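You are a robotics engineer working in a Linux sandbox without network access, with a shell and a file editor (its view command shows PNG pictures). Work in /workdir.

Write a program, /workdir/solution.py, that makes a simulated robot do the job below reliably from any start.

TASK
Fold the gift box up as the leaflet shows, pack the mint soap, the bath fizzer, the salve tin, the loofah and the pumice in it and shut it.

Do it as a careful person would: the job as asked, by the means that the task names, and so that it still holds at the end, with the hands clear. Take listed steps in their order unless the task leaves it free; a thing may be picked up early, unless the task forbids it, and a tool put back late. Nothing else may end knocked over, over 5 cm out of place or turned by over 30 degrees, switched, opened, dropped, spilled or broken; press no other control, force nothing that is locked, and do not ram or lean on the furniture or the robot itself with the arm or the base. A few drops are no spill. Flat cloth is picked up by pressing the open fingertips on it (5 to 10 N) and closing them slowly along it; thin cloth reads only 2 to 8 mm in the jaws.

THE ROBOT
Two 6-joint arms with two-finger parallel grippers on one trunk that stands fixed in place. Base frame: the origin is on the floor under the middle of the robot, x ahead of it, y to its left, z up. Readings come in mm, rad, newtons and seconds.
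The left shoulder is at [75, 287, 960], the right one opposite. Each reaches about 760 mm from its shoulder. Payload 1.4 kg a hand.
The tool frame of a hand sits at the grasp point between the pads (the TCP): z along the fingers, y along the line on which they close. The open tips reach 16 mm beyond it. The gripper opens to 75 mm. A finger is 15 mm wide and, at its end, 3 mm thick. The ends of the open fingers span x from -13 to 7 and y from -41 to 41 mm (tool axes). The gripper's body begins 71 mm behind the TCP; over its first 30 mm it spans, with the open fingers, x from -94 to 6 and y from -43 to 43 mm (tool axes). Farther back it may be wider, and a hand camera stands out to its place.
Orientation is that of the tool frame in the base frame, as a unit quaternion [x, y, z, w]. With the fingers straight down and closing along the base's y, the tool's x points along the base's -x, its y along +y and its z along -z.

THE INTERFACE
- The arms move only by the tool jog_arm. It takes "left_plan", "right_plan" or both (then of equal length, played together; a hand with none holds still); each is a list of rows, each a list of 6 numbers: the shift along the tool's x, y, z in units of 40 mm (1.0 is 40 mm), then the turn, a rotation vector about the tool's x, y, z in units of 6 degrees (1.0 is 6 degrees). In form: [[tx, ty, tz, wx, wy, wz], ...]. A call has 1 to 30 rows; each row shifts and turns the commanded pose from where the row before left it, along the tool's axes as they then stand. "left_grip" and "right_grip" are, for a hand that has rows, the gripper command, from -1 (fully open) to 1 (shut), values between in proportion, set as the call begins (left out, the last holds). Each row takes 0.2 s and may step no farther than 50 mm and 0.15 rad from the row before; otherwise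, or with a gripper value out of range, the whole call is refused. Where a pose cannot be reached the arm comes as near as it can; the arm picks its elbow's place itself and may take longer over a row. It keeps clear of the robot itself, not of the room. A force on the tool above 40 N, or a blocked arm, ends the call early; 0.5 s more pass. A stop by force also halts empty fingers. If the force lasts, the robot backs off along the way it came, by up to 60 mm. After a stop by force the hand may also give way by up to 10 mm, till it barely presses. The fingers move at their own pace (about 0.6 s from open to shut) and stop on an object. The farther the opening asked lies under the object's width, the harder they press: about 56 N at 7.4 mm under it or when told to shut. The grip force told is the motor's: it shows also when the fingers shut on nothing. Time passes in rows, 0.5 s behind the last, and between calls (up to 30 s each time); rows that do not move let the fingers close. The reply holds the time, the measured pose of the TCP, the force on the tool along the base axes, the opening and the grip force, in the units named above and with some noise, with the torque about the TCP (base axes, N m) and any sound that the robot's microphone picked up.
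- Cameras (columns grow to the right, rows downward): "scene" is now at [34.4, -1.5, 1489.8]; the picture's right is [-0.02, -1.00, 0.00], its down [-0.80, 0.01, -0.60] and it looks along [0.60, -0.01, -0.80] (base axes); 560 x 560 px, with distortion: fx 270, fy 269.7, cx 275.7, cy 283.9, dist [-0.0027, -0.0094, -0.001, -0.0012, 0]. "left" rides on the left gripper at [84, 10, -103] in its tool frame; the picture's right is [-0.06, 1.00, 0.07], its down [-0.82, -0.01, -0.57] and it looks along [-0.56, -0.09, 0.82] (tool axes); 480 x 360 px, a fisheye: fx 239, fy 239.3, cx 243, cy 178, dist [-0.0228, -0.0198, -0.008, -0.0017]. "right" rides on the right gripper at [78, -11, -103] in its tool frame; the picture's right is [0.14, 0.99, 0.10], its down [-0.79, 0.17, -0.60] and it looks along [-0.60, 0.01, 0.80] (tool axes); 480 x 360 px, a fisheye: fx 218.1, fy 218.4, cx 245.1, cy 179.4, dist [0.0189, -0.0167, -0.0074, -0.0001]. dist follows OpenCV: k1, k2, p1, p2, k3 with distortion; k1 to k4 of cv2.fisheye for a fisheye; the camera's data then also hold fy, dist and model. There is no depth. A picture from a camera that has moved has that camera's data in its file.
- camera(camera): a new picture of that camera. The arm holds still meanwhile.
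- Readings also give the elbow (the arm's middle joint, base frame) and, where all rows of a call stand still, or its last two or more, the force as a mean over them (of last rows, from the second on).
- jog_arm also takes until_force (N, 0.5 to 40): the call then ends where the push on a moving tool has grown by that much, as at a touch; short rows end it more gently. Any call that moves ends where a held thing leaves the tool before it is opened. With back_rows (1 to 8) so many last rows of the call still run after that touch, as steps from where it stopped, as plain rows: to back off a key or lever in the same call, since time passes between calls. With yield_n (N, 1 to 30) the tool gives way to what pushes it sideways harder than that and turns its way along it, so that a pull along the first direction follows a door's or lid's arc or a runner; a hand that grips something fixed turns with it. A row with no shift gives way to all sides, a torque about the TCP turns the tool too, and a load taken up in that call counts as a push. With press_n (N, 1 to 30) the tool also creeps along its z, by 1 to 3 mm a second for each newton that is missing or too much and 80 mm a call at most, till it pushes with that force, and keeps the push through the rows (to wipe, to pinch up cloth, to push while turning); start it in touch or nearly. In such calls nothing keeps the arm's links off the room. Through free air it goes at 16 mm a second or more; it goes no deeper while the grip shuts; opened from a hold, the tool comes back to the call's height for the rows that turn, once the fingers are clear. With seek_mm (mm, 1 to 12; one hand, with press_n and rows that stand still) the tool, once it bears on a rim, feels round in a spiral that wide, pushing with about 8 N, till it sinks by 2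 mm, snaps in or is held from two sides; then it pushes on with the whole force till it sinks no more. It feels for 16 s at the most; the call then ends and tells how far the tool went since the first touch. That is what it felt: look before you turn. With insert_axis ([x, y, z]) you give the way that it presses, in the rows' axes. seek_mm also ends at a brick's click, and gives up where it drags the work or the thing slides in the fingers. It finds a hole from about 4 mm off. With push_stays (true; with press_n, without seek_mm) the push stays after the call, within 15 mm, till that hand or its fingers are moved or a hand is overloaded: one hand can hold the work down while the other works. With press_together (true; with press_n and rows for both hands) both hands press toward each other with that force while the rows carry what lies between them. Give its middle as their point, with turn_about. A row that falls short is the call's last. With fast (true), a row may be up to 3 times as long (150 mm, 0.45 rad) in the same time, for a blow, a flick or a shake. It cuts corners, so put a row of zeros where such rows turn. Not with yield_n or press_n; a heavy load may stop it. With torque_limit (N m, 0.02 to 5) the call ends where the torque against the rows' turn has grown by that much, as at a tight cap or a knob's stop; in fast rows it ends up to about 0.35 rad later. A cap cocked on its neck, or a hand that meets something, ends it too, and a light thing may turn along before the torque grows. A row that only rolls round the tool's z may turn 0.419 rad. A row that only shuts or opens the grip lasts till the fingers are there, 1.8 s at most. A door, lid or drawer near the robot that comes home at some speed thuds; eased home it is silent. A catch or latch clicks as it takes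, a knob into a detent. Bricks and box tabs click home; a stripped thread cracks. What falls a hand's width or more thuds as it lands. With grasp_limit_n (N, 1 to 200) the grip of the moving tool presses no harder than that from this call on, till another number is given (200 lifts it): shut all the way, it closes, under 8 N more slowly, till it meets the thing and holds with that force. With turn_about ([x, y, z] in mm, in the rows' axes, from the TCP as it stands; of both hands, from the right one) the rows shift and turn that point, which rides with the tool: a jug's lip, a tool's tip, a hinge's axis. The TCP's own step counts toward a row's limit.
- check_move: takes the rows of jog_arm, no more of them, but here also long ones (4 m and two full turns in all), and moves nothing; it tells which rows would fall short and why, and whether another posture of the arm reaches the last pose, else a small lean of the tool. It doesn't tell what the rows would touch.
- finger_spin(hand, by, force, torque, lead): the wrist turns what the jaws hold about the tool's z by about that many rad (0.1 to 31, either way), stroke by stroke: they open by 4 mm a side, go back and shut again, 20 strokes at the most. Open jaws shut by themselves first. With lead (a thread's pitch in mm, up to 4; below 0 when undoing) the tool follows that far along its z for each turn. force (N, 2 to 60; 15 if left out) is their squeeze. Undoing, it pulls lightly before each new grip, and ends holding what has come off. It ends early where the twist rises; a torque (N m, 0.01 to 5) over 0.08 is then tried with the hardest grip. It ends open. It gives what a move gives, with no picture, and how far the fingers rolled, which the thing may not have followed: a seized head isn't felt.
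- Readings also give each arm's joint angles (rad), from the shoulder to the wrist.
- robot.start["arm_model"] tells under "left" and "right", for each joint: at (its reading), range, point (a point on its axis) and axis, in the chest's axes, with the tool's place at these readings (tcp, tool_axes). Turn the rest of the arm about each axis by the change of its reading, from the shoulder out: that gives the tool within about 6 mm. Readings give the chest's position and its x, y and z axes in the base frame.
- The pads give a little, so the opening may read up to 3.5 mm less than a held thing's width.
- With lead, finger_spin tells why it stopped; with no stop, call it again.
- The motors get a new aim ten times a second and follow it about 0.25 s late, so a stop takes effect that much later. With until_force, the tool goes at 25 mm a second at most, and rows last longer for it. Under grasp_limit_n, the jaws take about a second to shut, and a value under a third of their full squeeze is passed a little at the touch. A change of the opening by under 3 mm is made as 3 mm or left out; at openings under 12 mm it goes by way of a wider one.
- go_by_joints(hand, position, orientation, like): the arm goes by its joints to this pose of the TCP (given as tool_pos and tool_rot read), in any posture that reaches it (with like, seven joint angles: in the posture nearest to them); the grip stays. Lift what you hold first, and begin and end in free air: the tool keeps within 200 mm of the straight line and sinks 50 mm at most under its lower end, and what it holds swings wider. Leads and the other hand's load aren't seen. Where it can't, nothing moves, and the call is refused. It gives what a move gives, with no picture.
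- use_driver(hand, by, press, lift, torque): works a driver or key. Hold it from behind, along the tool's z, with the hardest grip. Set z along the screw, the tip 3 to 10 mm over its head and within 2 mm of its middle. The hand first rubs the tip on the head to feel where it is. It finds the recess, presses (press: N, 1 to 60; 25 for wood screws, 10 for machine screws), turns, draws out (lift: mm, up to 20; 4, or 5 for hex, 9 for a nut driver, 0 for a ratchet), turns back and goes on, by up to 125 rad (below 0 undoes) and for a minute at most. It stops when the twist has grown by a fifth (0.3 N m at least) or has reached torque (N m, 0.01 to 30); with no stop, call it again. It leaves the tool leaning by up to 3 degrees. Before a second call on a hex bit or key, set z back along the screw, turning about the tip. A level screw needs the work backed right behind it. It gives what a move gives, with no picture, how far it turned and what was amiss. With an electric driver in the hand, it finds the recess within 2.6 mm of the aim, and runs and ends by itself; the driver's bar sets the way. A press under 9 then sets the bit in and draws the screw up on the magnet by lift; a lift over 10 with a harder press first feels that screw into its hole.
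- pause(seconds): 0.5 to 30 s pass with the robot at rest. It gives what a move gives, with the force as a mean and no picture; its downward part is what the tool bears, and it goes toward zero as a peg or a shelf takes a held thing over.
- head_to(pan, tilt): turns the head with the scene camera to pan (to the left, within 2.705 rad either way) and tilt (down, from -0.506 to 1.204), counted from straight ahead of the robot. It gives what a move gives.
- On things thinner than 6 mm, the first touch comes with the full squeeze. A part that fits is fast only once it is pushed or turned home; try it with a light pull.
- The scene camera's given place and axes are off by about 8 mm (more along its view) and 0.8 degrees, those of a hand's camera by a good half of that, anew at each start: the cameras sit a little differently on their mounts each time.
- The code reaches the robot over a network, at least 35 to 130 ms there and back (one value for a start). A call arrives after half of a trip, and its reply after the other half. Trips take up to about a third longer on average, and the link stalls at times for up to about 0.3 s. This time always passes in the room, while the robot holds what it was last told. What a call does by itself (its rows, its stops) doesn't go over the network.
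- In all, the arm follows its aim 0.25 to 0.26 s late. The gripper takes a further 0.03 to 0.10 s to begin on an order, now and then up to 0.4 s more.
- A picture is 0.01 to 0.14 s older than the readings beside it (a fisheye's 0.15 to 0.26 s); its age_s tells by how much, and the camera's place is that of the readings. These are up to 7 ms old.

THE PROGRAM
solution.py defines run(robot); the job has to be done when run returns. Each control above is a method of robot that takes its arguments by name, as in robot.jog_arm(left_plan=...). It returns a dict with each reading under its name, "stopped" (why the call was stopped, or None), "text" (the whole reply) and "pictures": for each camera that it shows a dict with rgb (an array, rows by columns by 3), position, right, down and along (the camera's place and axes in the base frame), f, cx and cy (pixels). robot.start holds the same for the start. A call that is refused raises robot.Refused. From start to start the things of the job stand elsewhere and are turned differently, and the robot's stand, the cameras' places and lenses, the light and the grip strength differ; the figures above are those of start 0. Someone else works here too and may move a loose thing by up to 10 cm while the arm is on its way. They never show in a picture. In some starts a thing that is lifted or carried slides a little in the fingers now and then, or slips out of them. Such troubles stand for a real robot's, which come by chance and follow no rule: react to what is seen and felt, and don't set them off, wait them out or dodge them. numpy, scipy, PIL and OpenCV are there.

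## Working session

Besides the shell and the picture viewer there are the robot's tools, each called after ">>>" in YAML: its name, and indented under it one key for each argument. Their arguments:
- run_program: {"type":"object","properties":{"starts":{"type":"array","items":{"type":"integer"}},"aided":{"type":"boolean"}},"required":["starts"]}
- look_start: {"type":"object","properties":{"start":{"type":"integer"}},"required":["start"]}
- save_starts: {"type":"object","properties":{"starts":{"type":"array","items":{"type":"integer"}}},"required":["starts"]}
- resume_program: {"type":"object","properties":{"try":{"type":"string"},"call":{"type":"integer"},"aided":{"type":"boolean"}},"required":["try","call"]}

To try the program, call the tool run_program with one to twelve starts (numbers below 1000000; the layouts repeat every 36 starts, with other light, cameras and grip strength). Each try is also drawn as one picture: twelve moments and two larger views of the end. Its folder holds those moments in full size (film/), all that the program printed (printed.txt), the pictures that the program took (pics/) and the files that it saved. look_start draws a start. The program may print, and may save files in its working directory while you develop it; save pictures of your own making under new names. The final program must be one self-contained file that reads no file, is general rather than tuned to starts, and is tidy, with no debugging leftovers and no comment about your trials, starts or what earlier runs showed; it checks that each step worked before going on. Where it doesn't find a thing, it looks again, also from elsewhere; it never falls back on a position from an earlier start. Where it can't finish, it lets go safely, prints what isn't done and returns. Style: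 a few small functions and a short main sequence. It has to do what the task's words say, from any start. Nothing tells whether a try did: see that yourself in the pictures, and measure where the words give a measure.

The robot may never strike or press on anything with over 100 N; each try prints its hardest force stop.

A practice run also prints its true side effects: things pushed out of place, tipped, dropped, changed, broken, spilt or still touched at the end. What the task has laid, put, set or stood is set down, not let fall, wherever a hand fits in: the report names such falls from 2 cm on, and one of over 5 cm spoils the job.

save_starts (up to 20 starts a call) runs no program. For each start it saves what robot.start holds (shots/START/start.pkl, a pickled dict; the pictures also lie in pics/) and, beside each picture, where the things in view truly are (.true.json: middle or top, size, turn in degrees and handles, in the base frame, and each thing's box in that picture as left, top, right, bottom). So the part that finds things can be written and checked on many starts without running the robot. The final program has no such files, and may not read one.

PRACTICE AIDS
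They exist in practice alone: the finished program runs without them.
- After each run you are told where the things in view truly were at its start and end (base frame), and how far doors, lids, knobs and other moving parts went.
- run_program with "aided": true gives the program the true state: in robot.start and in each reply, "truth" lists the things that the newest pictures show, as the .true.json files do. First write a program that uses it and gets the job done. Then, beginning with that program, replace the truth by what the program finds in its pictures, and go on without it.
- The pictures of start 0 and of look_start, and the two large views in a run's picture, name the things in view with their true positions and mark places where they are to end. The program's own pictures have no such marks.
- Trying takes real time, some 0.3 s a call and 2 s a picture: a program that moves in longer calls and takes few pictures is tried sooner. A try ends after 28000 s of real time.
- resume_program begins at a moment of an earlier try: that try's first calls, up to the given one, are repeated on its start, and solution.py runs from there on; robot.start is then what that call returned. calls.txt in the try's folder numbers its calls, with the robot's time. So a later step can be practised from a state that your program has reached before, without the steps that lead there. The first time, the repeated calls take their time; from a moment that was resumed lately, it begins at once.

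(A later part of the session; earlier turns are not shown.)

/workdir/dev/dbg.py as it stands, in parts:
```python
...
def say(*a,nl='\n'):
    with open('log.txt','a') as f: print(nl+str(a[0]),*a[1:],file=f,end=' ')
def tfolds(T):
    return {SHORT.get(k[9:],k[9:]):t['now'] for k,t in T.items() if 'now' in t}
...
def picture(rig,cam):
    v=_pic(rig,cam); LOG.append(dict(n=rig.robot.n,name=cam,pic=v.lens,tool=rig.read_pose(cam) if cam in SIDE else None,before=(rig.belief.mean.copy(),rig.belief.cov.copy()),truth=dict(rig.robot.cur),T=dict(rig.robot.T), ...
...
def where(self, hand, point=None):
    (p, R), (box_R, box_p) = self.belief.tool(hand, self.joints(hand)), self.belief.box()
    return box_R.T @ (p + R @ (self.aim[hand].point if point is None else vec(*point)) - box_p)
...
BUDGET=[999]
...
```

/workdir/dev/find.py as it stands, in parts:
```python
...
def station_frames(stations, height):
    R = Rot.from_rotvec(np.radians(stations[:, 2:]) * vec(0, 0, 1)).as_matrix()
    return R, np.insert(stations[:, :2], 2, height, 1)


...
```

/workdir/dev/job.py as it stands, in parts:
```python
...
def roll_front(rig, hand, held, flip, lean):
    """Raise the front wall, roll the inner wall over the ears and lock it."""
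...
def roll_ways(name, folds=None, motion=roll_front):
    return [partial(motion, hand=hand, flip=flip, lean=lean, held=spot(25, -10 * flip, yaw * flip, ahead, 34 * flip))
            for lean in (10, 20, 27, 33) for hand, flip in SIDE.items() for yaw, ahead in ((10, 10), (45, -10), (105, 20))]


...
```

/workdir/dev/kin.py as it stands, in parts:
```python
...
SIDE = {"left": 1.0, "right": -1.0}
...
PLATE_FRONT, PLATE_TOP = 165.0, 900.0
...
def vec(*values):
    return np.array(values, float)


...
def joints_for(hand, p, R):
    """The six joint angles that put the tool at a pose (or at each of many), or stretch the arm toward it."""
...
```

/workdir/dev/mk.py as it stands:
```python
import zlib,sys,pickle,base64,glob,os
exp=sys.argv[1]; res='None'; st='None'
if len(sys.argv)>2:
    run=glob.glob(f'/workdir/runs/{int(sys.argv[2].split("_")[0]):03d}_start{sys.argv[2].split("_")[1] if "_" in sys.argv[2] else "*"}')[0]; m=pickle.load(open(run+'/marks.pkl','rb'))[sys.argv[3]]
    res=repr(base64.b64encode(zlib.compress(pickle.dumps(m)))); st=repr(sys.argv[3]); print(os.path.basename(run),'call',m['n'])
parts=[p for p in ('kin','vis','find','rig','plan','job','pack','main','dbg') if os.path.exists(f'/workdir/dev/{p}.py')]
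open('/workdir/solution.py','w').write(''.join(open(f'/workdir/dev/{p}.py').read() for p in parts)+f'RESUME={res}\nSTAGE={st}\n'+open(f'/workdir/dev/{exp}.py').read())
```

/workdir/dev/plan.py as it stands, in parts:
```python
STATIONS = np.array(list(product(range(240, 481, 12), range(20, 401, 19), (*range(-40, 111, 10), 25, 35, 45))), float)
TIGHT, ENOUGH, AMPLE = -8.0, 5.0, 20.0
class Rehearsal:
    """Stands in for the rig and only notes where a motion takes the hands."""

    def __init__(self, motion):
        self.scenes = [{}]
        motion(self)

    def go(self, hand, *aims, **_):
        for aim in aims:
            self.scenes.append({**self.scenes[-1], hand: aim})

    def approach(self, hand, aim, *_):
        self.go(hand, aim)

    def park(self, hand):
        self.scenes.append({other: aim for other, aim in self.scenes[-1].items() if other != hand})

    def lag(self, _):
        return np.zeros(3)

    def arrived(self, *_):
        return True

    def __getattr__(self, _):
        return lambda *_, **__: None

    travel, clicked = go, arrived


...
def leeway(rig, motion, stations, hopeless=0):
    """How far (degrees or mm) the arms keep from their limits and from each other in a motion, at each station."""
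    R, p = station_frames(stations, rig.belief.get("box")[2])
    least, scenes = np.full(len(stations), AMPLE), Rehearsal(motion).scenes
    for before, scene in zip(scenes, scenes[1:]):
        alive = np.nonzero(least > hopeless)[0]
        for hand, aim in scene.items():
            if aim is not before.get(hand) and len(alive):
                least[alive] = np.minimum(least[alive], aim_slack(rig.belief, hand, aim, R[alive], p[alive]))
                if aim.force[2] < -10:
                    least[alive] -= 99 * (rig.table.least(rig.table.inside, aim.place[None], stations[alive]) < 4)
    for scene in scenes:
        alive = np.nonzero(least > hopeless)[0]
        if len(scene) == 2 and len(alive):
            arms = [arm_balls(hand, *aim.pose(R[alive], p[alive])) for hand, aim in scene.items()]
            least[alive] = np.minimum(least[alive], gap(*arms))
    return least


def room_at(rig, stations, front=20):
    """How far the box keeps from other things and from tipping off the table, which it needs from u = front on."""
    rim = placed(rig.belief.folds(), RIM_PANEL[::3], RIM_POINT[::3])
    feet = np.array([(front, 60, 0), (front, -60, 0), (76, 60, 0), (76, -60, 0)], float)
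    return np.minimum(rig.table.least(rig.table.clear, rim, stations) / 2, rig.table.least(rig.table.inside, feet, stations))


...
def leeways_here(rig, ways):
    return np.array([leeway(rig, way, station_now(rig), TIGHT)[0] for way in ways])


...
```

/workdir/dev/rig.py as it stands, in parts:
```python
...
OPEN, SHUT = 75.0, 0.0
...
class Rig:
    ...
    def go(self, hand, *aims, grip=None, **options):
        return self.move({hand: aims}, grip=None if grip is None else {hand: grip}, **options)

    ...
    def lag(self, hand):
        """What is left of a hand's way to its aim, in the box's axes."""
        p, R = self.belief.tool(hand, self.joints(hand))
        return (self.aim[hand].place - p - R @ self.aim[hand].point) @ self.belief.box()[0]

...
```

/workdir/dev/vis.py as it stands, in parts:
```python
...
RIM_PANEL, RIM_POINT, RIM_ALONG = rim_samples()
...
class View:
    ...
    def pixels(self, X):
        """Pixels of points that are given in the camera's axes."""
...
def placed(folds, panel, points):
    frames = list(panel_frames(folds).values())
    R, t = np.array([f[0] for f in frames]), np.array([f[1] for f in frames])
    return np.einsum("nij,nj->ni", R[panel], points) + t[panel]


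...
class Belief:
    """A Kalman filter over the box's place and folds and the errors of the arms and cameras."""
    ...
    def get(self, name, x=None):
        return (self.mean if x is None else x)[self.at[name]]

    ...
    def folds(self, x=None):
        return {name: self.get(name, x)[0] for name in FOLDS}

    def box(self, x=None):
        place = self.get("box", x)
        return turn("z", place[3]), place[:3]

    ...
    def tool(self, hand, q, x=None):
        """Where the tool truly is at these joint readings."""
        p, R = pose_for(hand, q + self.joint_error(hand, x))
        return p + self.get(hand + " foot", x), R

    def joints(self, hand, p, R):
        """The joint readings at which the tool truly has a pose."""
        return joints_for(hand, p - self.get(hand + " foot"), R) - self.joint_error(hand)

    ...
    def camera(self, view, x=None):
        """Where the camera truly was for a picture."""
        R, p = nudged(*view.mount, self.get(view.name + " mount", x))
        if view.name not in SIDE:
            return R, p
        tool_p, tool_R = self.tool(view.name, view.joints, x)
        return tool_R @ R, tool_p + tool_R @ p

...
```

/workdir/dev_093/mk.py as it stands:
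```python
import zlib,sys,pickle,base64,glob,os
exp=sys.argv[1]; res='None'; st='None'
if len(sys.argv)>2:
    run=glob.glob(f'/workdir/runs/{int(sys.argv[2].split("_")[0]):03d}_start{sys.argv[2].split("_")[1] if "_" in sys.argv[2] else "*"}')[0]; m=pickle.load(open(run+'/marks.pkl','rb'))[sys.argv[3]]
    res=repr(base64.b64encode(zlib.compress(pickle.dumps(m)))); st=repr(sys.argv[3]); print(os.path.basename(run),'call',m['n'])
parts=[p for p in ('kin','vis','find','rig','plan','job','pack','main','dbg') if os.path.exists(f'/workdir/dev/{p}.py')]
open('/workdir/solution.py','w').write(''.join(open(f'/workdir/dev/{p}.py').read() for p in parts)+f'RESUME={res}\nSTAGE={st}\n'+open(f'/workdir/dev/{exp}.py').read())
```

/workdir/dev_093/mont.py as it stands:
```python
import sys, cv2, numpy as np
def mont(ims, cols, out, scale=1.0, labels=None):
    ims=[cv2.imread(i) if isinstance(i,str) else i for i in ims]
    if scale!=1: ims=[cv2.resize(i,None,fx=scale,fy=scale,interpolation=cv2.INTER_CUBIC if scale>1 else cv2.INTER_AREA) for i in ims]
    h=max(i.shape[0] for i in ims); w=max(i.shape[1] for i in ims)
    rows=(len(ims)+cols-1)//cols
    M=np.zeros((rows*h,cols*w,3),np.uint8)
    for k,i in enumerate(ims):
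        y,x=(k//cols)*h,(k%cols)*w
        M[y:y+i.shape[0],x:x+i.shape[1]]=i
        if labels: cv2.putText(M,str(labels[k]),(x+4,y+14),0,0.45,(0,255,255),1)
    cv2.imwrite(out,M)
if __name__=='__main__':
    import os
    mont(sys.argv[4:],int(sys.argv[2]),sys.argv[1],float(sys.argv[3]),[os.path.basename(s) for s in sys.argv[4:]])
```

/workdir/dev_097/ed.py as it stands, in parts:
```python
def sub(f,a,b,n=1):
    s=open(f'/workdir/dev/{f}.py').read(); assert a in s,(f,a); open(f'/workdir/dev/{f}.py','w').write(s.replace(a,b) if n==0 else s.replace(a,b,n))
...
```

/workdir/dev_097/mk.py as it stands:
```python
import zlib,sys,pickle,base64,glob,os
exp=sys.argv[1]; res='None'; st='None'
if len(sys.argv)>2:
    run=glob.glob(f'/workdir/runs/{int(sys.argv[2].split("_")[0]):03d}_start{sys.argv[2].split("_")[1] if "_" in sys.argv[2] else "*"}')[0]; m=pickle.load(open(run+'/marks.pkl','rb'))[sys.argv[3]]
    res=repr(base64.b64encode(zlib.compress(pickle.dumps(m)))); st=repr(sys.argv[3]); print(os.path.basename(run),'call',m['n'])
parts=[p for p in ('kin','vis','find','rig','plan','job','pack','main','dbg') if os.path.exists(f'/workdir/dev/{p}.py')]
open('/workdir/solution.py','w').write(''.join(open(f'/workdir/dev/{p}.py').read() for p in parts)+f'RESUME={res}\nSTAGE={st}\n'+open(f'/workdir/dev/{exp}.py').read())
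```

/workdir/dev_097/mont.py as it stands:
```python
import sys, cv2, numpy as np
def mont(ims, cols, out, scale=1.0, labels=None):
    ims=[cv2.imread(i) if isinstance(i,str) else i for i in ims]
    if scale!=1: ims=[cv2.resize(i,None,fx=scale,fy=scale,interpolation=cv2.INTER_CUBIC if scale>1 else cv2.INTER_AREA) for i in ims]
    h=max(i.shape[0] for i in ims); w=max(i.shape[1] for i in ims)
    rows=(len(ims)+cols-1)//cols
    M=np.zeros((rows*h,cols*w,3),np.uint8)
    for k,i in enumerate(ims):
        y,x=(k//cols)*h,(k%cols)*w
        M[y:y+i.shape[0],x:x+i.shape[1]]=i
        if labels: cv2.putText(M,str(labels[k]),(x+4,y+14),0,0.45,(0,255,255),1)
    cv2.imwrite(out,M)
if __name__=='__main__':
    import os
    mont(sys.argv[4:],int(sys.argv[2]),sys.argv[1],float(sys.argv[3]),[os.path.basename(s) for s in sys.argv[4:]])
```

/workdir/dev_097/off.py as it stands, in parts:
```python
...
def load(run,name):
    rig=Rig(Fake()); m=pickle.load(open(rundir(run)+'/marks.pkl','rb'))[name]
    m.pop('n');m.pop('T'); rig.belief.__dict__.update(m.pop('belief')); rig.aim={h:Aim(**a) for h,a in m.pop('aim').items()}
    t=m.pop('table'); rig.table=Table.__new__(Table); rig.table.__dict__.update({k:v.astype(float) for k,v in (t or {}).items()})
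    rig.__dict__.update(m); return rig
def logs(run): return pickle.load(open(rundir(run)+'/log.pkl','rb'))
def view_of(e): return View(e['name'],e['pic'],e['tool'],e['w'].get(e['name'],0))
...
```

View /tmp/a.png

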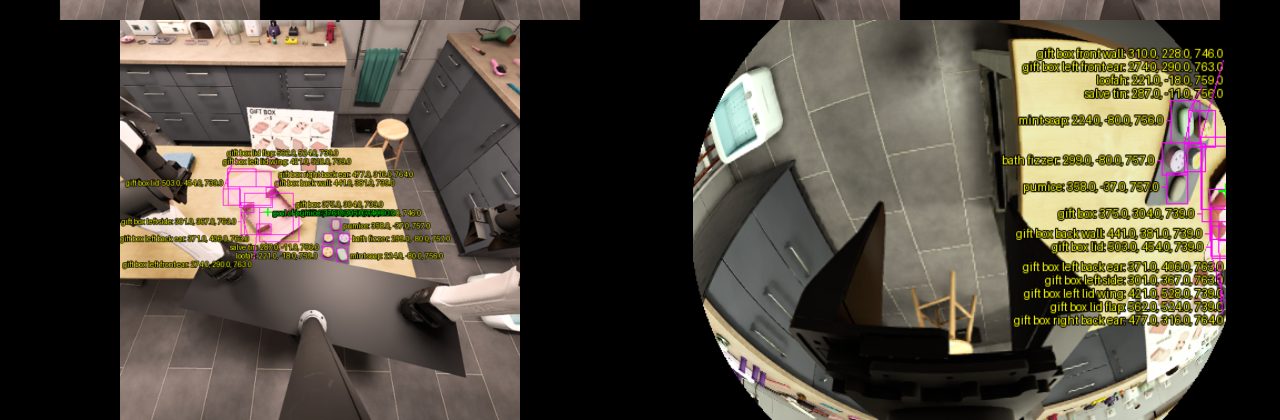

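```bash
cd /workdir && cat dev/off.py; for r in 100_start5 100_start25 099_start23 100_start26 100_start21 100_start24; do echo $r; grep -B1 " roll " runs/$r/log.txt | cut -c1-90 | head -5; done
```

```text
import sys,pickle,json,glob,copy,os; sys.path.insert(0,'/workdir/dev')
for _f in ('kin','vis','find','rig','plan','job','pack','main'):
    if os.path.exists(f'/workdir/dev/{_f}.py'): exec(compile(open(f'/workdir/dev/{_f}.py').read(),f'/workdir/dev/{_f}.py','exec'))
np.set_printoptions(precision=1,suppress=True,linewidth=200)
from mont import mont
O=hand_turn
class Fake:
    def __init__(s):
        s.start=pickle.load(open('/workdir/shots/27/start.pkl','rb'))
def rundir(run): return glob.glob('/workdir/runs/%03d_start%s'%(int(str(run).split('_')[0]),(str(run)+'_*').split('_')[1]))[0]
def load(run,name):
    rig=Rig(Fake()); m=pickle.load(open(rundir(run)+'/marks.pkl','rb'))[name]
    m.pop('n');m.pop('T'); rig.belief.__dict__.update(m.pop('belief')); rig.aim={h:Aim(**a) for h,a in m.pop('aim').items()}
    t=m.pop('table'); rig.table=Table.__new__(Table); rig.table.__dict__.update({k:v.astype(float) for k,v in (t or {}).items()})
    rig.__dict__.update(m); return rig
def logs(run): return pickle.load(open(rundir(run)+'/log.pkl','rb'))
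def view_of(e): return View(e['name'],e['pic'],e['tool'],e['w'].get(e['name'],0))
ITEMS=('pumice','mint soap','loofah','salve tin','bath fizzer')
def shot(s,cam='scene'):
    st=pickle.load(open(f'/workdir/shots/{s}/start.pkl','rb'))
    tr=json.load(open(glob.glob(f'/workdir/shots/{s}/pics/*{cam}*.true.json')[0])); tr=tr if isinstance(tr,list) else tr.get('things',tr)
    return st,{t['name']:t for t in tr}
def draw_treats(B,v,mid,reach,found,cell=1.5):
    steps=np.arange(-reach-20,reach+20,cell); grid=np.stack(np.meshgrid(steps,steps,indexing='ij'),-1)+mid[:2]
    im=from_above(B,v,grid,mid[2]+11)[...,::-1].astype(np.uint8).copy()
    for t in found:
        c=((t.place[:2]-grid[0,0])/cell)[::-1].astype(int)
        cv2.ellipse(im,(int(c[0]),int(c[1])),(int(t.length/2/cell),int(t.width/2/cell)),90-t.heading,0,360,(0,0,255) if t.score>.5 else (255,0,0),1)
        cv2.putText(im,f'{t.score*100:.0f}',(int(c[0])-8,int(c[1])+4),0,0.4,(0,0,0),1)
    return im
100_start5
387 carry lr [324 229  40] >  
405 roll R 33 
--
444 carry lr [324 229  40] >  
461 roll R 33 
100_start25
404 carry lr [336 134  40] > rs=90 
421 roll R 33 
--
443 carry ll [348 115  35] >  
461 roll R 27 ~~ 499 click, click > front=90 top=83 inner=96 lfe=90 rs=90 rfe=90 
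099_start23
337 tip L front > front=20 ls=85/89 
356 roll R 33 
--
403 carry ll [348 229  40] > front=15/22 ls=89 
421 roll R 22 ~~ 453 click, click > front=89 top=84 inner=96 lfe=90 rs=90 rfe=90 
100_start26
303 tip L front > front=20 
322 roll R 20   !! 333 right hand out of reach, approached as far as the arm can row 4 (ro
100_start21
319 tip L front > front=20 
338 roll R 27 ~~ 373 click, click > front=89 top=90/81 inner=89/99 lfe=90 rfe=90 
100_start24
336 tip L front > front=19/23 
355 roll R 27 ~~ 388 click, click > front=90 top=82 inner=97 lfe=90 rfe=90 
```

```bash
cd /workdir && cat > dev/e2.py <<'E'
def wr(rig,h,tag):
    R,p=rig.belief.box(); F=vec(*rig.reading[h+'_ft_force']); M=1000*vec(*rig.reading[h+'_wrist_torque']); P,T=rig.belief.tool(h,rig.joints(h))
    say(tag,'at',np.round(rig.where(h)),'lag',np.round(rig.lag(h)),'F',R.T@F,'M',np.round(R.T@M),'z',np.round(100*R.T@T[:,2]),'y',np.round(100*R.T@T[:,1]),'dq',np.degrees(joints_for(h,*rig.command[h])-rig.joints(h)),'q',np.round(np.degrees(rig.joints(h))),'f',tfolds(rig.robot.T)['front'])
def raise_front(rig, hand, outer):
    for a in (outer(-181, 14, 2, OPEN),outer(-166, 27, 10, OPEN, 1), outer(-145, 51, 20, OPEN, 2), outer(-120, 68, 22, OPEN, 2)):
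        rig.go(hand,a,speed=80)
        if isinstance(rig,Rig): wr(rig,hand,'s')
    if isinstance(rig,Rig):
        rig.picture(hand); rig.picture('scene'); raise SystemError('stop')
def main(rig):
    VERB[0]=0; DES[0]=80; BUDGET[0]=60
    roll_front(rig,**[w for w in roll_ways('front') if w.keywords['lean']==33 and w.keywords['hand']=='right'][0].keywords)
E
python3 dev/mk.py e2 100_5 405; python3 - <<'E'
exec(open('/workdir/dev/off.py').read())
rig=load('100_5','405'); W=roll_ways('front'); print([(w.keywords['lean'],k%3,round(s)) for k,(w,s) in enumerate(zip(W,leeways_here(rig,W))) if s>-8])
E
```

```text
100_start5 call 405
[(20, 2, -5), (27, 2, 4), (33, 2, 8)]
```

>>> resume_program:
  try: "100_start5"
  call: 405
  aided: true

```text
start 5: the program ran to its end; ended at 690 s after 18 calls; force stops 1, the hardest at 49 N; side effects: gb is still touched; gb inner is still touched; picture: runs/101_start5/film.png
truly, at the start (base frame, mm): gift box middle [275.0, 277.0, 739.0], turned -4.0 degrees; mint soap middle [224.0, -80.0, 756.0], turned 29.0 degrees; gift box inside top [275.0, 279.0, 740.0], turned -4.0 degrees; bath fizzer middle [299.0, -80.0, 757.0], turned 23.0 degrees; salve tin middle [287.0, -11.0, 756.0], turned -37.0 degrees; loofah middle [221.0, -18.0, 759.0]; pumice middle [358.0, -37.0, 757.0], turned 7.0 degrees; gift box right side middle [396.0, 270.0, 739.0], turned to 0.0 degrees (shut 90.0, open 0.0); gift box right back ear middle [402.0, 370.0, 739.0], turned to 0.0 degrees (shut 90.0, open 0.0); treats board middle [290.0, -31.0, 742.0], turned 94.0 degrees; gift box right front ear middle [389.0, 167.0, 739.0], turned to -0.0 degrees (shut 90.0, open 0.0); gift box back wall middle [281.0, 378.0, 739.0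], turned to -0.0 degrees (shut 90.0, open 0.0); gift box front wall middle [269.0, 176.0, 739.0], turned to -0.0 degrees (shut 90.0, open 0.0); gift box wall top middle [267.0, 148.0, 739.0], turned to -0.0 degrees (shut 90.0, open 0.0); gift box inner wall middle [265.0, 121.0, 739.0], turned to -0.0 degrees (shut 90.0, open 0.0); gift box right lid wing middle [398.0, 470.0, 739.0], turned to 0.0 degrees (shut 90.0, open 0.0)
truly, at the end (base frame, mm): gift box middle [319.0, 232.0, 739.0], turned -50.0 degrees; mint soap middle [224.0, -80.0, 756.0], turned 29.0 degrees; gift box inside top [321.0, 234.0, 740.0], turned -50.0 degrees; bath fizzer middle [299.0, -80.0, 757.0], turned 23.0 degrees; salve tin middle [287.0, -11.0, 756.0], turned -37.0 degrees; loofah middle [221.0, -18.0, 759.0]; pumice middle [358.0, -37.0, 757.0], turned 7.0 degrees; gift box inner wall middle [209.0, 139.0, 780.0], turned to 3.1 degrees (shut 90.0, open 0.0); gift box wall top middle [226.0, 153.0, 765.0], turned to 3.6 degrees (shut 90.0, open 0.0); gift box right front ear middle [308.0, 134.0, 764.0], turned to 91.9 degrees (shut 90.0, open 0.0); gift box left back ear middle [331.0, 333.0, 763.0], turned to 87.3 degrees (shut 90.0, open 0.0); gift box back wall middle [397.0, 298.0, 739.0], turned to 0.0 degrees (shut 90.0, open 0.0); gift box front wall middle [245.0, 169.0, 751.0], turned to 29.1 degrees (shut 90.0, open 0.0); gift box left side middle [257.0, 306.0, 763.0], turned to 89.6 degrees (shut 90.0, open 0.0); gift box right back ear middle [422.0, 228.0, 764.0], turned to 86.4 degrees (shut 90.0, open 0.0); gift box left front ear middle [218.0, 235.0, 764.0], turned to 85.6 degrees (shut 90.0, open 0.0)
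truly, parts that move: gift box right side turns from 90 (shut) to 0 (open) degrees: 0 at the start, 0 to 152 on the way, 89 at the end; gift box right back ear turns from 90 (shut) to 0 (open) degrees: 0 at the start, -44.3 to 152.5 on the way, 86.4 at the end; gift box right front ear turns from 90 (shut) to 0 (open) degrees: -0 at the start, -43.8 to 162.7 on the way, 91.9 at the end; gift box back wall turns from 90 (shut) to 0 (open) degrees: -0 at the start, -1.4 to 0.5 on the way, 0 at the end; gift box front wall turns from 90 (shut) to 0 (open) degrees: -0 at the start, -0.1 to 36.8 on the way, 29.1 at the end; gift box wall top turns from 90 (shut) to 0 (open) degrees: -0 at the start, -0.2 to 5.3 on the way, 3.6 at the end; gift box inner wall turns from 90 (shut) to 0 (open) degrees: -0 at the start, -0 to 3.7 on the way, 3.1 at the end; gift box right lid wing turns from 90 (shut) to 0 (open) degrees: 0 at the start, 0 to 0.1 on the way, 0.1 at the end
```

```bash
cd /workdir && dev/L 1 v; dev/P - -2 -1
```

```text
##### 101_start5  !! 410 L hand out of reach, approached as far as the arm can row 7 (row 7: the arm would meet the robot's body; short by 20 
s at [-179. -46. 16.] lag [-2. 1. -2.] F [3.1 1. 0.9] M [9. 72. -20.] z [3. 55. -84.] y [-100. 0. -4.] dq [0.2 0.1 0.4 -0.3 0.1 0.2] q [57. 42. 99. 27. 57. -68.] f 18.1 
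s at [-169. -46. 23.] lag [3. 1. 4.] F [0.8 -0.9 -0.3] M [54. 32. 0.] z [13. 55. -83.] y [-99. 0. -16.] dq [0.1 -0.7 -0.4 -1.6 0.8 -0.5] q [58. 38. 105. 19. 59. -68.] f 22.2 
s at [-158. -47. 39.] lag [13. 2. 12.] F [-4.2 -1.2 -1.1] M [74. 55. 90.] z [24. 54. -81.] y [-96. -0. -29.] dq [-0.3 -1.6 -0.9 -4. 1.4 -0.8] q [58. 33. 110. 11. 62. -69.] f 28.8 
s at [-157. -50. 42.] lag [37. 5. 26.] F [-0.7 1.7 -5.5] M [13. -77. 30.] z [20. 52. -83.] y [-97. -2. -25.] dq [-0.7 -1.8 -2.6 -6.5 1.5 -1. ] q [58. 34. 106. 17. 62. -70.] f 29.1 
END stop 
```

View /tmp/a.png

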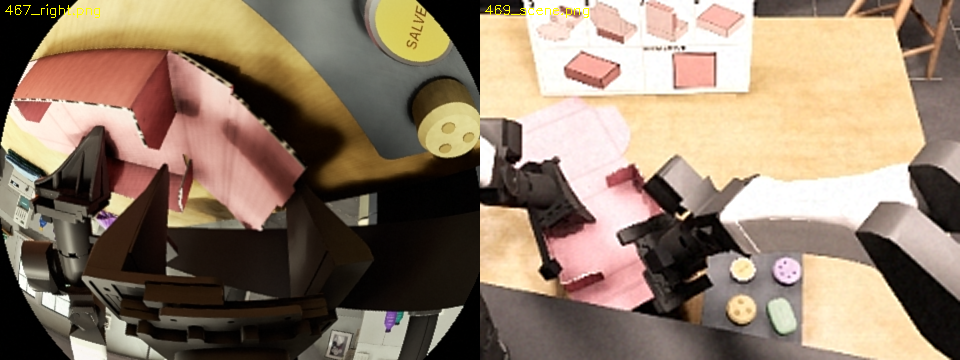

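```bash
cd /workdir && python3 - <<'E'
exec(open('/workdir/dev/off.py').read())
import inspect
L=logs('101_5'); e=[x for x in L if x['name']=='right'][-1]; v=view_of(e); B=Belief(); B.mean=e['before'][0]
im=cv2.imread(sorted(glob.glob('runs/101_start5/pics/*right.png'))[-1]); im=(255*(im/255.)**0.5).astype(np.uint8); im=cv2.resize(im,None,fx=2,fy=2,interpolation=cv2.INTER_CUBIC)
print([m for m in dir(B) if not m.startswith('_')]); print([m for m in dir(v) if not m.startswith('_')])
cv2.imwrite('/tmp/a.png',im)
for r in ('100_25','99_23','100_26','100_5','100_21'):
    for x in logs(r):
        if 'roll_front' in x['where']: print(r,x['n'],x['T']['gift box']['centre'],x['T']['gift box']['yaw']+90,[x['T']['gift box %s front ear'%s]['now'] for s in SIDE]); break
E
grep -n "def project" -A8 dev/vis.py | head -40
```

```text
['at', 'box', 'camera', 'cov', 'expect', 'folds', 'get', 'joint_error', 'joints', 'loosen', 'margins', 'mean', 'observe', 'reset', 'see_box', 'see_fingers', 'slack', 'tie_foot', 'tool']
['hidden', 'joints', 'lens', 'mount', 'name', 'pixels', 'rgb']
100_25 425 [333.0, 133.0, 744.0] 40.0 [81.5, 86.0]
99_23 360 [335.0, 244.0, 736.0] 40.0 [78.2, 91.2]
100_26 326 [365.0, 109.0, 744.0] 29.0 [83.6, 88.9]
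100_5 409 [319.0, 233.0, 739.0] 40.0 [85.6, 91.9]
100_21 342 [371.0, 135.0, 732.0] 25.0 [90.5, 83.2]
```

View /tmp/a.png

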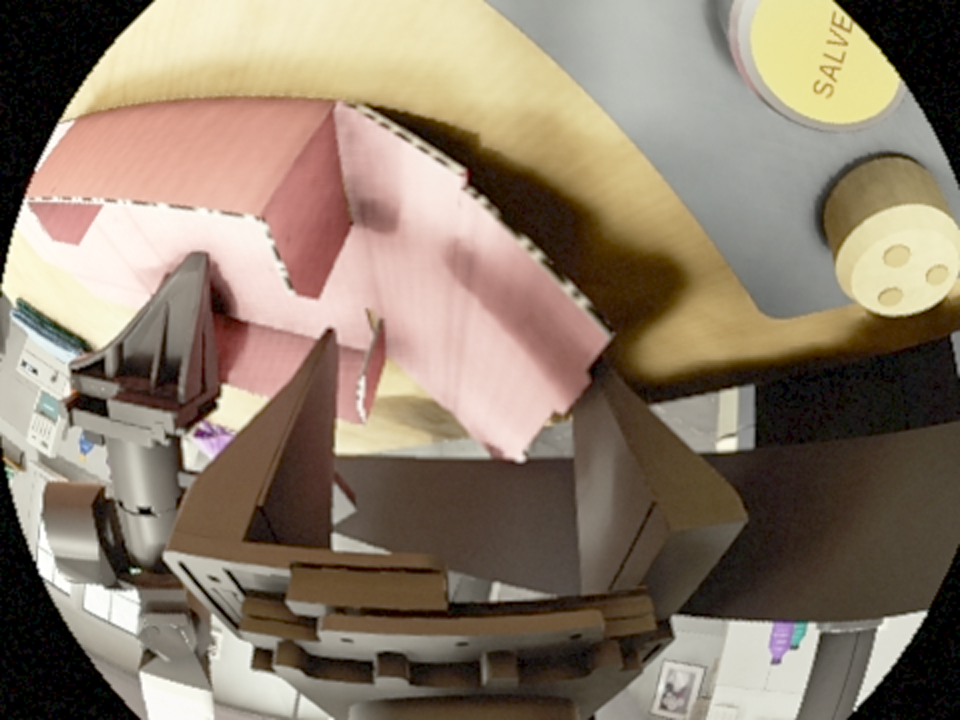

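```bash
cd /workdir; cat dev/find.py; cat /tmp/t5.py; cat dev/ed.py
```

```text
CELL = 4.0
MAP = np.stack(np.meshgrid(np.arange(100, 920, CELL), np.arange(-560, 800, CELL), indexing="ij"), -1)
BOARD = np.array(mirrored([(-120, 85), (120, 85)]), float)


def from_above(belief, view, places, height):
    """A picture's colours at (x, y) places of a level plane."""
    R, p = belief.camera(view)
    return sample(view.rgb, view.pixels((np.insert(places, 2, height, -1) - p) @ R))


def slopes(image, blur=1.0):
    smooth = cv2.GaussianBlur(image.astype(np.float32), (0, 0), blur)
    return np.array(np.gradient(smooth, axis=(0, 1)))


def drawn(outlines, shape, middle, heading):
    """A mask of outlines (mm) that are turned by a heading and laid about a cell."""
    mask = np.zeros(shape, np.uint8)
    for outline in outlines:
        cells = outline @ turn("z", heading)[:2, :2].T / CELL + middle
        cv2.fillPoly(mask, [np.round(16 * cells[:, ::-1]).astype(np.int32)], 1, shift=4)
    return mask


def best_match(image, outlines, headings, allowed=True):
    """The x, y and heading at which outlines best enclose something bright on the map, and how well (up to 1)."""
    seen = slopes(image)
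    seen /= np.linalg.norm(seen, axis=0) + 0.01 * (image.mean() + 25)
    best = (None, -1.0)
    for heading in headings:
        shape = slopes(drawn(outlines, (181, 181), 90, heading))
        score = sum(cv2.filter2D(a, -1, b, borderType=cv2.BORDER_CONSTANT) for a, b in zip(seen, shape))
        score *= allowed / np.linalg.norm(shape, axis=0).sum()
        cell = np.unravel_index(score.argmax(), score.shape)
        if score[cell] > best[1]:
            best = (vec(*MAP[cell], heading), score[cell])
    return best


def box_outlines(belief, view):
    """What the box's panels hide of the table from a camera, in the box's frame."""
    box_R, box_p = belief.box()
    eye = box_R.T @ (belief.camera(view)[1] - box_p)
    outlines = []
    for (_, _, _, outline), (R, t) in zip(PANELS.values(), panel_frames(belief.folds()).values()):
        rays = np.insert(vec(*outline), 2, CARD, 1) @ R.T + t - eye
        outlines.append((eye - rays * eye[2] / rays[:, 2:])[:, :2])
    return outlines


def find_box(belief, view, folds, lost):
    """Match the box with such folds to a scene picture, near its last place or else farther off.

    Gives the share of the outline that was met and the belief that goes with it.
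    """
    near = deepcopy(belief)
    near.expect(folds)
    near.loosen("box", (12, 12, 0, 3))
    far, share = deepcopy(near), near.see_box(view)
    if share > 0.8:
        return share, near
    x, y, height, heading = far.get("box")
    colours, (sweep, reach) = from_above(far, view, MAP, height), (180, 450) if lost else (60, 160)
    (x, y, heading), _ = best_match(colours[..., 2] - 0.4 * colours[..., 1], box_outlines(far, view),
                                    heading + np.arange(-sweep, sweep, 3), np.linalg.norm(MAP - (x, y), axis=-1) < reach)
    far.mean[far.at["box"]] = x, y, height, heading
    return max((share, near), (far.see_box(view) - 0.05, far), key=lambda match: match[0])


def ear_clearness(belief, view, name, angles):
    """How clearly a picture shows the cut top edge of an ear at each of some angles."""
    (camera_R, camera_p), (box_R, box_p) = belief.camera(view), belief.box()
    contrast = np.linalg.norm(slopes(np.log(view.rgb[..., 1] + 30), 0.7), axis=0).clip(max=0.12)
    edge = np.linspace((85, 144, CARD / 2), (112, 144, CARD / 2), 12) * (*np.sign(PANELS[name][3][0]), 1)
    edges = np.array([edge @ R.T + t for R, t in (panel_frames({**belief.folds(), name: angle})[name] for angle in angles)])
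    return sample(contrast, view.pixels((edges @ box_R.T + box_p - camera_p) @ camera_R)).mean(1)


def ear_angle(belief, views, name, likely):
    """An ear's angle; a tucked ear is no part of the box's outline, so it is found by its own edge."""
    angles = np.arange(-24, 106, 2)
    clearness = sum(ear_clearness(belief, view, name, angles) for view in views)
    return angles[np.argmax(clearness * np.where(abs(angles - likely) < 16, 1.15, 1))]


def bare_wood(colours, box):
    """Masks of the table's bare wood and of the things on it; the wood is known by its colour round the box."""
    near, red = cv2.dilate(box, disc(4)), colours[..., 0]
    around = (cv2.dilate(box, disc(12)) > near) & (red > 0.6 * np.median(red[box > 0]))
    warmth = cv2.GaussianBlur(np.log((red + 30) / (colours[..., 2] + 30)), (0, 0), 1)
    usual, bright = np.median(warmth[around]), np.median(red[around])
    sharp = np.linalg.norm(slopes(np.log(colours + 30), 0.8), axis=0).max(-1) > 0.05
    other = (warmth < usual - 0.05 - 0.35 * abs(usual)) | (red < 0.45 * bright) | sharp
    other = cv2.morphologyEx(other.astype(np.uint8) & (1 - near), cv2.MORPH_CLOSE, disc(4))
    _, regions, stats, _ = cv2.connectedComponentsWithStats(other)
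    things = other & (stats[regions, cv2.CC_STAT_AREA] > 400)
    wood = cv2.morphologyEx((1 - things) & (red > 0.7 * bright) & (1 - near), cv2.MORPH_OPEN, disc(4))
    _, regions = cv2.connectedComponents(wood | near)
    return wood & (regions == np.median(regions[box > 0])), things


def hull(mask):
    return cv2.fillConvexPoly(0 * mask, cv2.convexHull(cv2.findNonZero(mask)), 1)


def depth_in(mask):
    return CELL * cv2.distanceTransform(mask, cv2.DIST_L2, 5)


class Table:
    """What a scene picture tells of the room round the box: the table's top, the things on it and the treats' board."""

    def __init__(self, belief, view):
        x, y, height, heading = belief.get("box")
        colours = from_above(belief, view, MAP, height)
        box = self.mask(box_outlines(belief, view), (x, y, heading))
        wood, things = bare_wood(colours, box)
        self.board = None
        self.find_board(belief, view)
        things &= (cv2.erode(hull(wood), disc(4)) > 0) | (MAP[..., 0] > 450)
        things = cv2.morphologyEx(things, cv2.MORPH_OPEN, disc(2)) | self.mask([BOARD], self.board)
        top = hull(wood | self.mask([vec(*PANELS["floor"][3])], (x, y, heading)))
        self.inside, self.clear = depth_in(top), depth_in(1 - things) - depth_in(things)

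    def find_board(self, belief, view):
        """The board is the dark oblong under the treats, or near where it last lay."""
        level = belief.get("box")[2] + BOARD_HEIGHT
        if self.board is None:
            treats = spot_treats(belief, view, vec(420, -60, level), 380, 2)[:TREAT_COUNT]
            self.board = np.median([treat.place for treat in treats], 0)
        near = np.linalg.norm(MAP - self.board[:2], axis=-1) < 115
        self.board, _ = best_match(255 - from_above(belief, view, MAP, level)[..., 0], [BOARD], range(0, 180, 3), near)

    @staticmethod
    def mask(outlines, place):
        return drawn(outlines, MAP.shape[:2], (vec(*place[:2]) - MAP[0, 0]) / CELL, place[2])

    @staticmethod
    def least(image, points, stations):
        """The lowest value of a map under points of the box, for each station (x, y, heading) of the box."""
        R, p = station_frames(stations, 0)
        cells = np.round(((points @ np.swapaxes(R, 1, 2) + p[:, None])[..., :2] - MAP[0, 0]) / CELL).astype(int)
        cells = np.clip(cells, 0, np.array(image.shape) - 1)
        return image[cells[..., 0], cells[..., 1]].min(1)


def station_frames(stations, height):
    R = Rot.from_rotvec(np.radians(stations[:, 2:]) * vec(0, 0, 1)).as_matrix()
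    return R, np.insert(stations[:, :2], 2, height, 1)


TREAT_COUNT = 5
TREAT_HEIGHT, BOARD_HEIGHT = 22.0, 9.0
TREAT_SHAPES = [(0, size, size) for size in (41, 44, 47, 51, 55)]
TREAT_SHAPES += [(heading, *size) for heading in range(0, 180, 10) for size in ((53, 35), (58, 38), (63, 42))]


class Treat:
    """A round or oblong thing; place is the middle of its underside."""

    def __init__(self, place, heading, length, width, score=1.0):
        self.place, self.heading, self.length, self.width, self.score = vec(*place), heading, length, width, score

    def room(self, points):
        """How far points lie beside it."""
        d = (points - self.place) @ turn("z", self.heading)
        return np.hypot(np.maximum(abs(d[..., 0]) - (self.length - self.width) / 2, 0), d[..., 1]) - self.width / 2


def edge_field(image, faint):
    """The directions of an image's edges as complex numbers of doubled angle, so that light and dark do not matter."""
    down, across = slopes(image, 0.8)
    slope = np.atleast_3d(down + 1j * across)
    return (slope ** 2).sum(-1) / ((abs(slope) ** 2).sum(-1) + faint ** 2)


def treat_outline(heading, length, width):
    angles, squareness = np.arange(0, 360, 10), 1 if length == width else 0.72
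    ring = np.c_[cos(angles), sin(angles)]
    return (np.sign(ring) * abs(ring) ** squareness * (length / 2, width / 2)) @ turn("z", heading)[:2, :2].T


def rim_field(points, cell):
    """The edge field of the hull of points."""
    half = int(48 / cell)
    corners = np.round(4 * (points[:, ::-1] / cell + half) + 1.5).astype(np.int32)
    mask = cv2.fillConvexPoly(np.zeros((8 * half + 4,) * 2, np.float32), cv2.convexHull(corners), 1)
    rim = edge_field(cv2.resize(mask, None, fx=0.25, fy=0.25, interpolation=cv2.INTER_AREA), 1)
    return rim / abs(rim).sum()


def stands_out(belief, view, treat):
    """The share of a treat's surroundings that differs from it in colour."""
    ring = treat_outline(treat.heading, treat.length, treat.width)
    inside, outside = np.log(30 + from_above(belief, view, treat.place[:2] + vec(0.6 * ring, 1.3 * ring), treat.place[2] + TREAT_HEIGHT))
    return np.mean(abs(outside - np.median(inside, 0)).max(1) > 0.1)


def spot_treats(belief, view, middle, reach, cell=1.5):
    """The treats that a picture shows within reach of a point of the level they lie on, the clearest first."""
    steps = np.arange(-reach - 44, reach + 44, cell)
    grid = np.stack(np.meshgrid(steps, steps, indexing="ij"), -1) + middle[:2]
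    edges = edge_field(np.log(from_above(belief, view, grid, middle[2] + TREAT_HEIGHT / 2) + 30), 0.012 * cell)
    ray = middle - belief.camera(view)[1]
    slant, scores = -0.4 * TREAT_HEIGHT * ray[:2] / ray[2], []
    for shape in TREAT_SHAPES:
        ring = treat_outline(*shape)
        rim = (rim_field(ring + slant, cell) + rim_field(np.r_[ring + slant, ring - slant], cell)) / 2
        scores.append(cv2.filter2D(edges.real, -1, rim.real) + cv2.filter2D(edges.imag, -1, rim.imag))
    best, shapes, treats = np.max(scores, 0), np.argmax(scores, 0), []
    best[abs(grid - middle[:2]).max(-1) > reach] = 0
    while best.max() > 0.35:
        at = np.unravel_index(best.argmax(), best.shape)
        treats.append(Treat((*grid[at], middle[2]), *TREAT_SHAPES[shapes[at]]))
        treats[-1].score = best[at] * stands_out(belief, view, treats[-1])
        best[np.linalg.norm(grid - grid[at], axis=-1) < 36] = 0
    return sorted(treats, key=lambda treat: -treat.score)
exec(open('/workdir/dev/off.py').read())
rig=load('99_5','369'); rig.belief.reset('front',20,0); rig.table.clear+=20
st=STATIONS[room_at(rig,STATIONS,-72)>0]; st=st[(st[:,2]>10)&(st[:,2]<70)&(st[:,1]<300)]
for lean in (20,27):
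    W=[partial(roll_front,hand='right',flip=-1,lean=lean,held=spot(25,10,-y,a,-34)) for y,a in ((10,10),(45,-10),(105,20))]
    l=np.array([leeway(rig,w,st,-15) for w in W]); k,j=np.unravel_index(l.argmax(),l.shape); R,p=station_frames(st[j:j+1],738)
    sc=Rehearsal(W[k]).scenes; m=[(rig.belief.margins(h,*a.pose(R[0],p[0])),h,a.place) for b,s in zip(sc,sc[1:]) for h,a in s.items() if a is not b.get(h)]
    print(lean,k,st[j],l.max().round(),room_at(rig,st[j:j+1],-72),[(int(x.min()),int(x.argmin()),h[0],pl.astype(int).tolist()) for x,h,pl in sorted(m,key=lambda t:t[0].min())[:3]])
def sub(f,a,b,n=1):
    s=open(f'/workdir/dev/{f}.py').read(); assert a in s,(f,a); open(f'/workdir/dev/{f}.py','w').write(s.replace(a,b) if n==0 else s.replace(a,b,n))
def cut(f,a,b,new):
    s=open(f'/workdir/dev/{f}.py').read(); i=s.index(a); j=s.index(b,i) if b else len(s); open(f'/workdir/dev/{f}.py','w').write(s[:i]+new+s[j:])
```

```bash
cd /workdir && python3 - <<'E'
exec(open('/workdir/dev/ed.py').read())
sub('plan','''    """Stands in for the rig and only notes where a motion takes the hands."""

    def __init__(self, motion):
        self.scenes = [{}]
        motion(self)
''','''    """Stands in for the rig and only notes where a motion takes the hands and the card."""

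    def __init__(self, motion):
        self.scenes, self.raised = [{}], np.zeros((1, 3))
        motion(self)

    def expect(self, folds):
        rim = placed({name: angle for name, (angle, _) in folds.items()}, RIM_PANEL, RIM_POINT)
        self.raised = np.r_[self.raised, rim[rim[:, 2] > 40]]
''')
sub('plan','''    """How far (degrees or mm) the arms keep from their limits and from each other in a motion, at each station."""
    R, p = station_frames(stations, rig.belief.get("box")[2])
    least, scenes = np.full(len(stations), AMPLE), Rehearsal(motion).scenes
''','''    """How far (degrees or mm) a motion keeps the arms from their limits and each other, and the card from the plate, by station."""
    (R, p), rehearsal = station_frames(stations, rig.belief.get("box")[2]), Rehearsal(motion)
    least, scenes = ((R[:, 0] @ rehearsal.raised.T).min(1) + p[:, 0] - PLATE_FRONT + 8).clip(max=AMPLE), rehearsal.scenes
''')
E
python3 - <<'E'
exec(open('/workdir/dev/off.py').read())
L=logs('101_5'); e=[x for x in L if x['name']=='right'][-1]; v=view_of(e); B=Belief(); B.mean=e['before'][0]
R,p=B.camera(v); print(p,B.get('box'))
im=v.rgb
for x in (130,135,140,145,150,155,160):
    print(x,[np.round(v.pixels((vec(x,y,z)[None]-p)@R)[0]*2) for y,z in ((200,791),(130,791),(0,791))])
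rim=placed({'front':30},RIM_PANEL,RIM_POINT); rim=rim[rim[:,2]>40]; print(rim[np.argsort(rim[:,0]*.77-rim[:,1]*.64)[:3]])
rig=load('100_5','405')
import time
for add in (0,10,20,30):
    r=room_at(rig,STATIONS,-72); st=STATIONS[r>0]; t=time.time()
    W=roll_ways('front'); l=np.array([leeway(rig,w,st,-15) for w in W]); o=np.argsort(-l.max(0))[:4]
    print(add,[(st[j].astype(int).tolist(),round(l[:,j].max()),W[l[:,j].argmax()].keywords['lean']) for j in o],round(time.time()-t,1)); rig.table.clear+=10
E
```

```text
[336.8   3.8 849.8] [318.  229.7 737.7  40.7]
130 [array([515., 462.]), array([614., 462.]), array([868., 447.])]
135 [array([509., 460.]), array([609., 460.]), array([868., 444.])]
140 [array([504., 457.]), array([605., 457.]), array([868., 440.])]
145 [array([498., 455.]), array([600., 454.]), array([868., 437.])]
150 [array([493., 452.]), array([594., 451.]), array([868., 433.])]
155 [array([487., 450.]), array([589., 448.]), array([868., 429.])]
160 [array([481., 447.]), array([583., 445.]), array([869., 424.])]
[[-161.6   91.3   50.6]
 [-164.9   86.    52.5]
 [-154.9   91.9   46.8]]
0 [([336, 229, 45], 0, 20), ([336, 229, 50], -3, 20), ([324, 229, 50], -10, 20), ([324, 248, 50], -10, 33)] 0.5
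10 [([348, 229, 45], 9, 33), ([384, 153, -10], 5, 20), ([384, 134, -10], 5, 20), ([336, 248, 45], 0, 33)] 0.8
20 [([432, 115, -10], 20, 20), ([396, 134, 0], 20, 10), ([360, 210, 35], 18, 33), ([360, 191, 35], 18, 33)] 1.0
30 [([408, 115, 0], 20, 10), ([408, 115, -10], 20, 20), ([408, 153, -10], 20, 27), ([396, 115, 0], 20, 10)] 1.7
```

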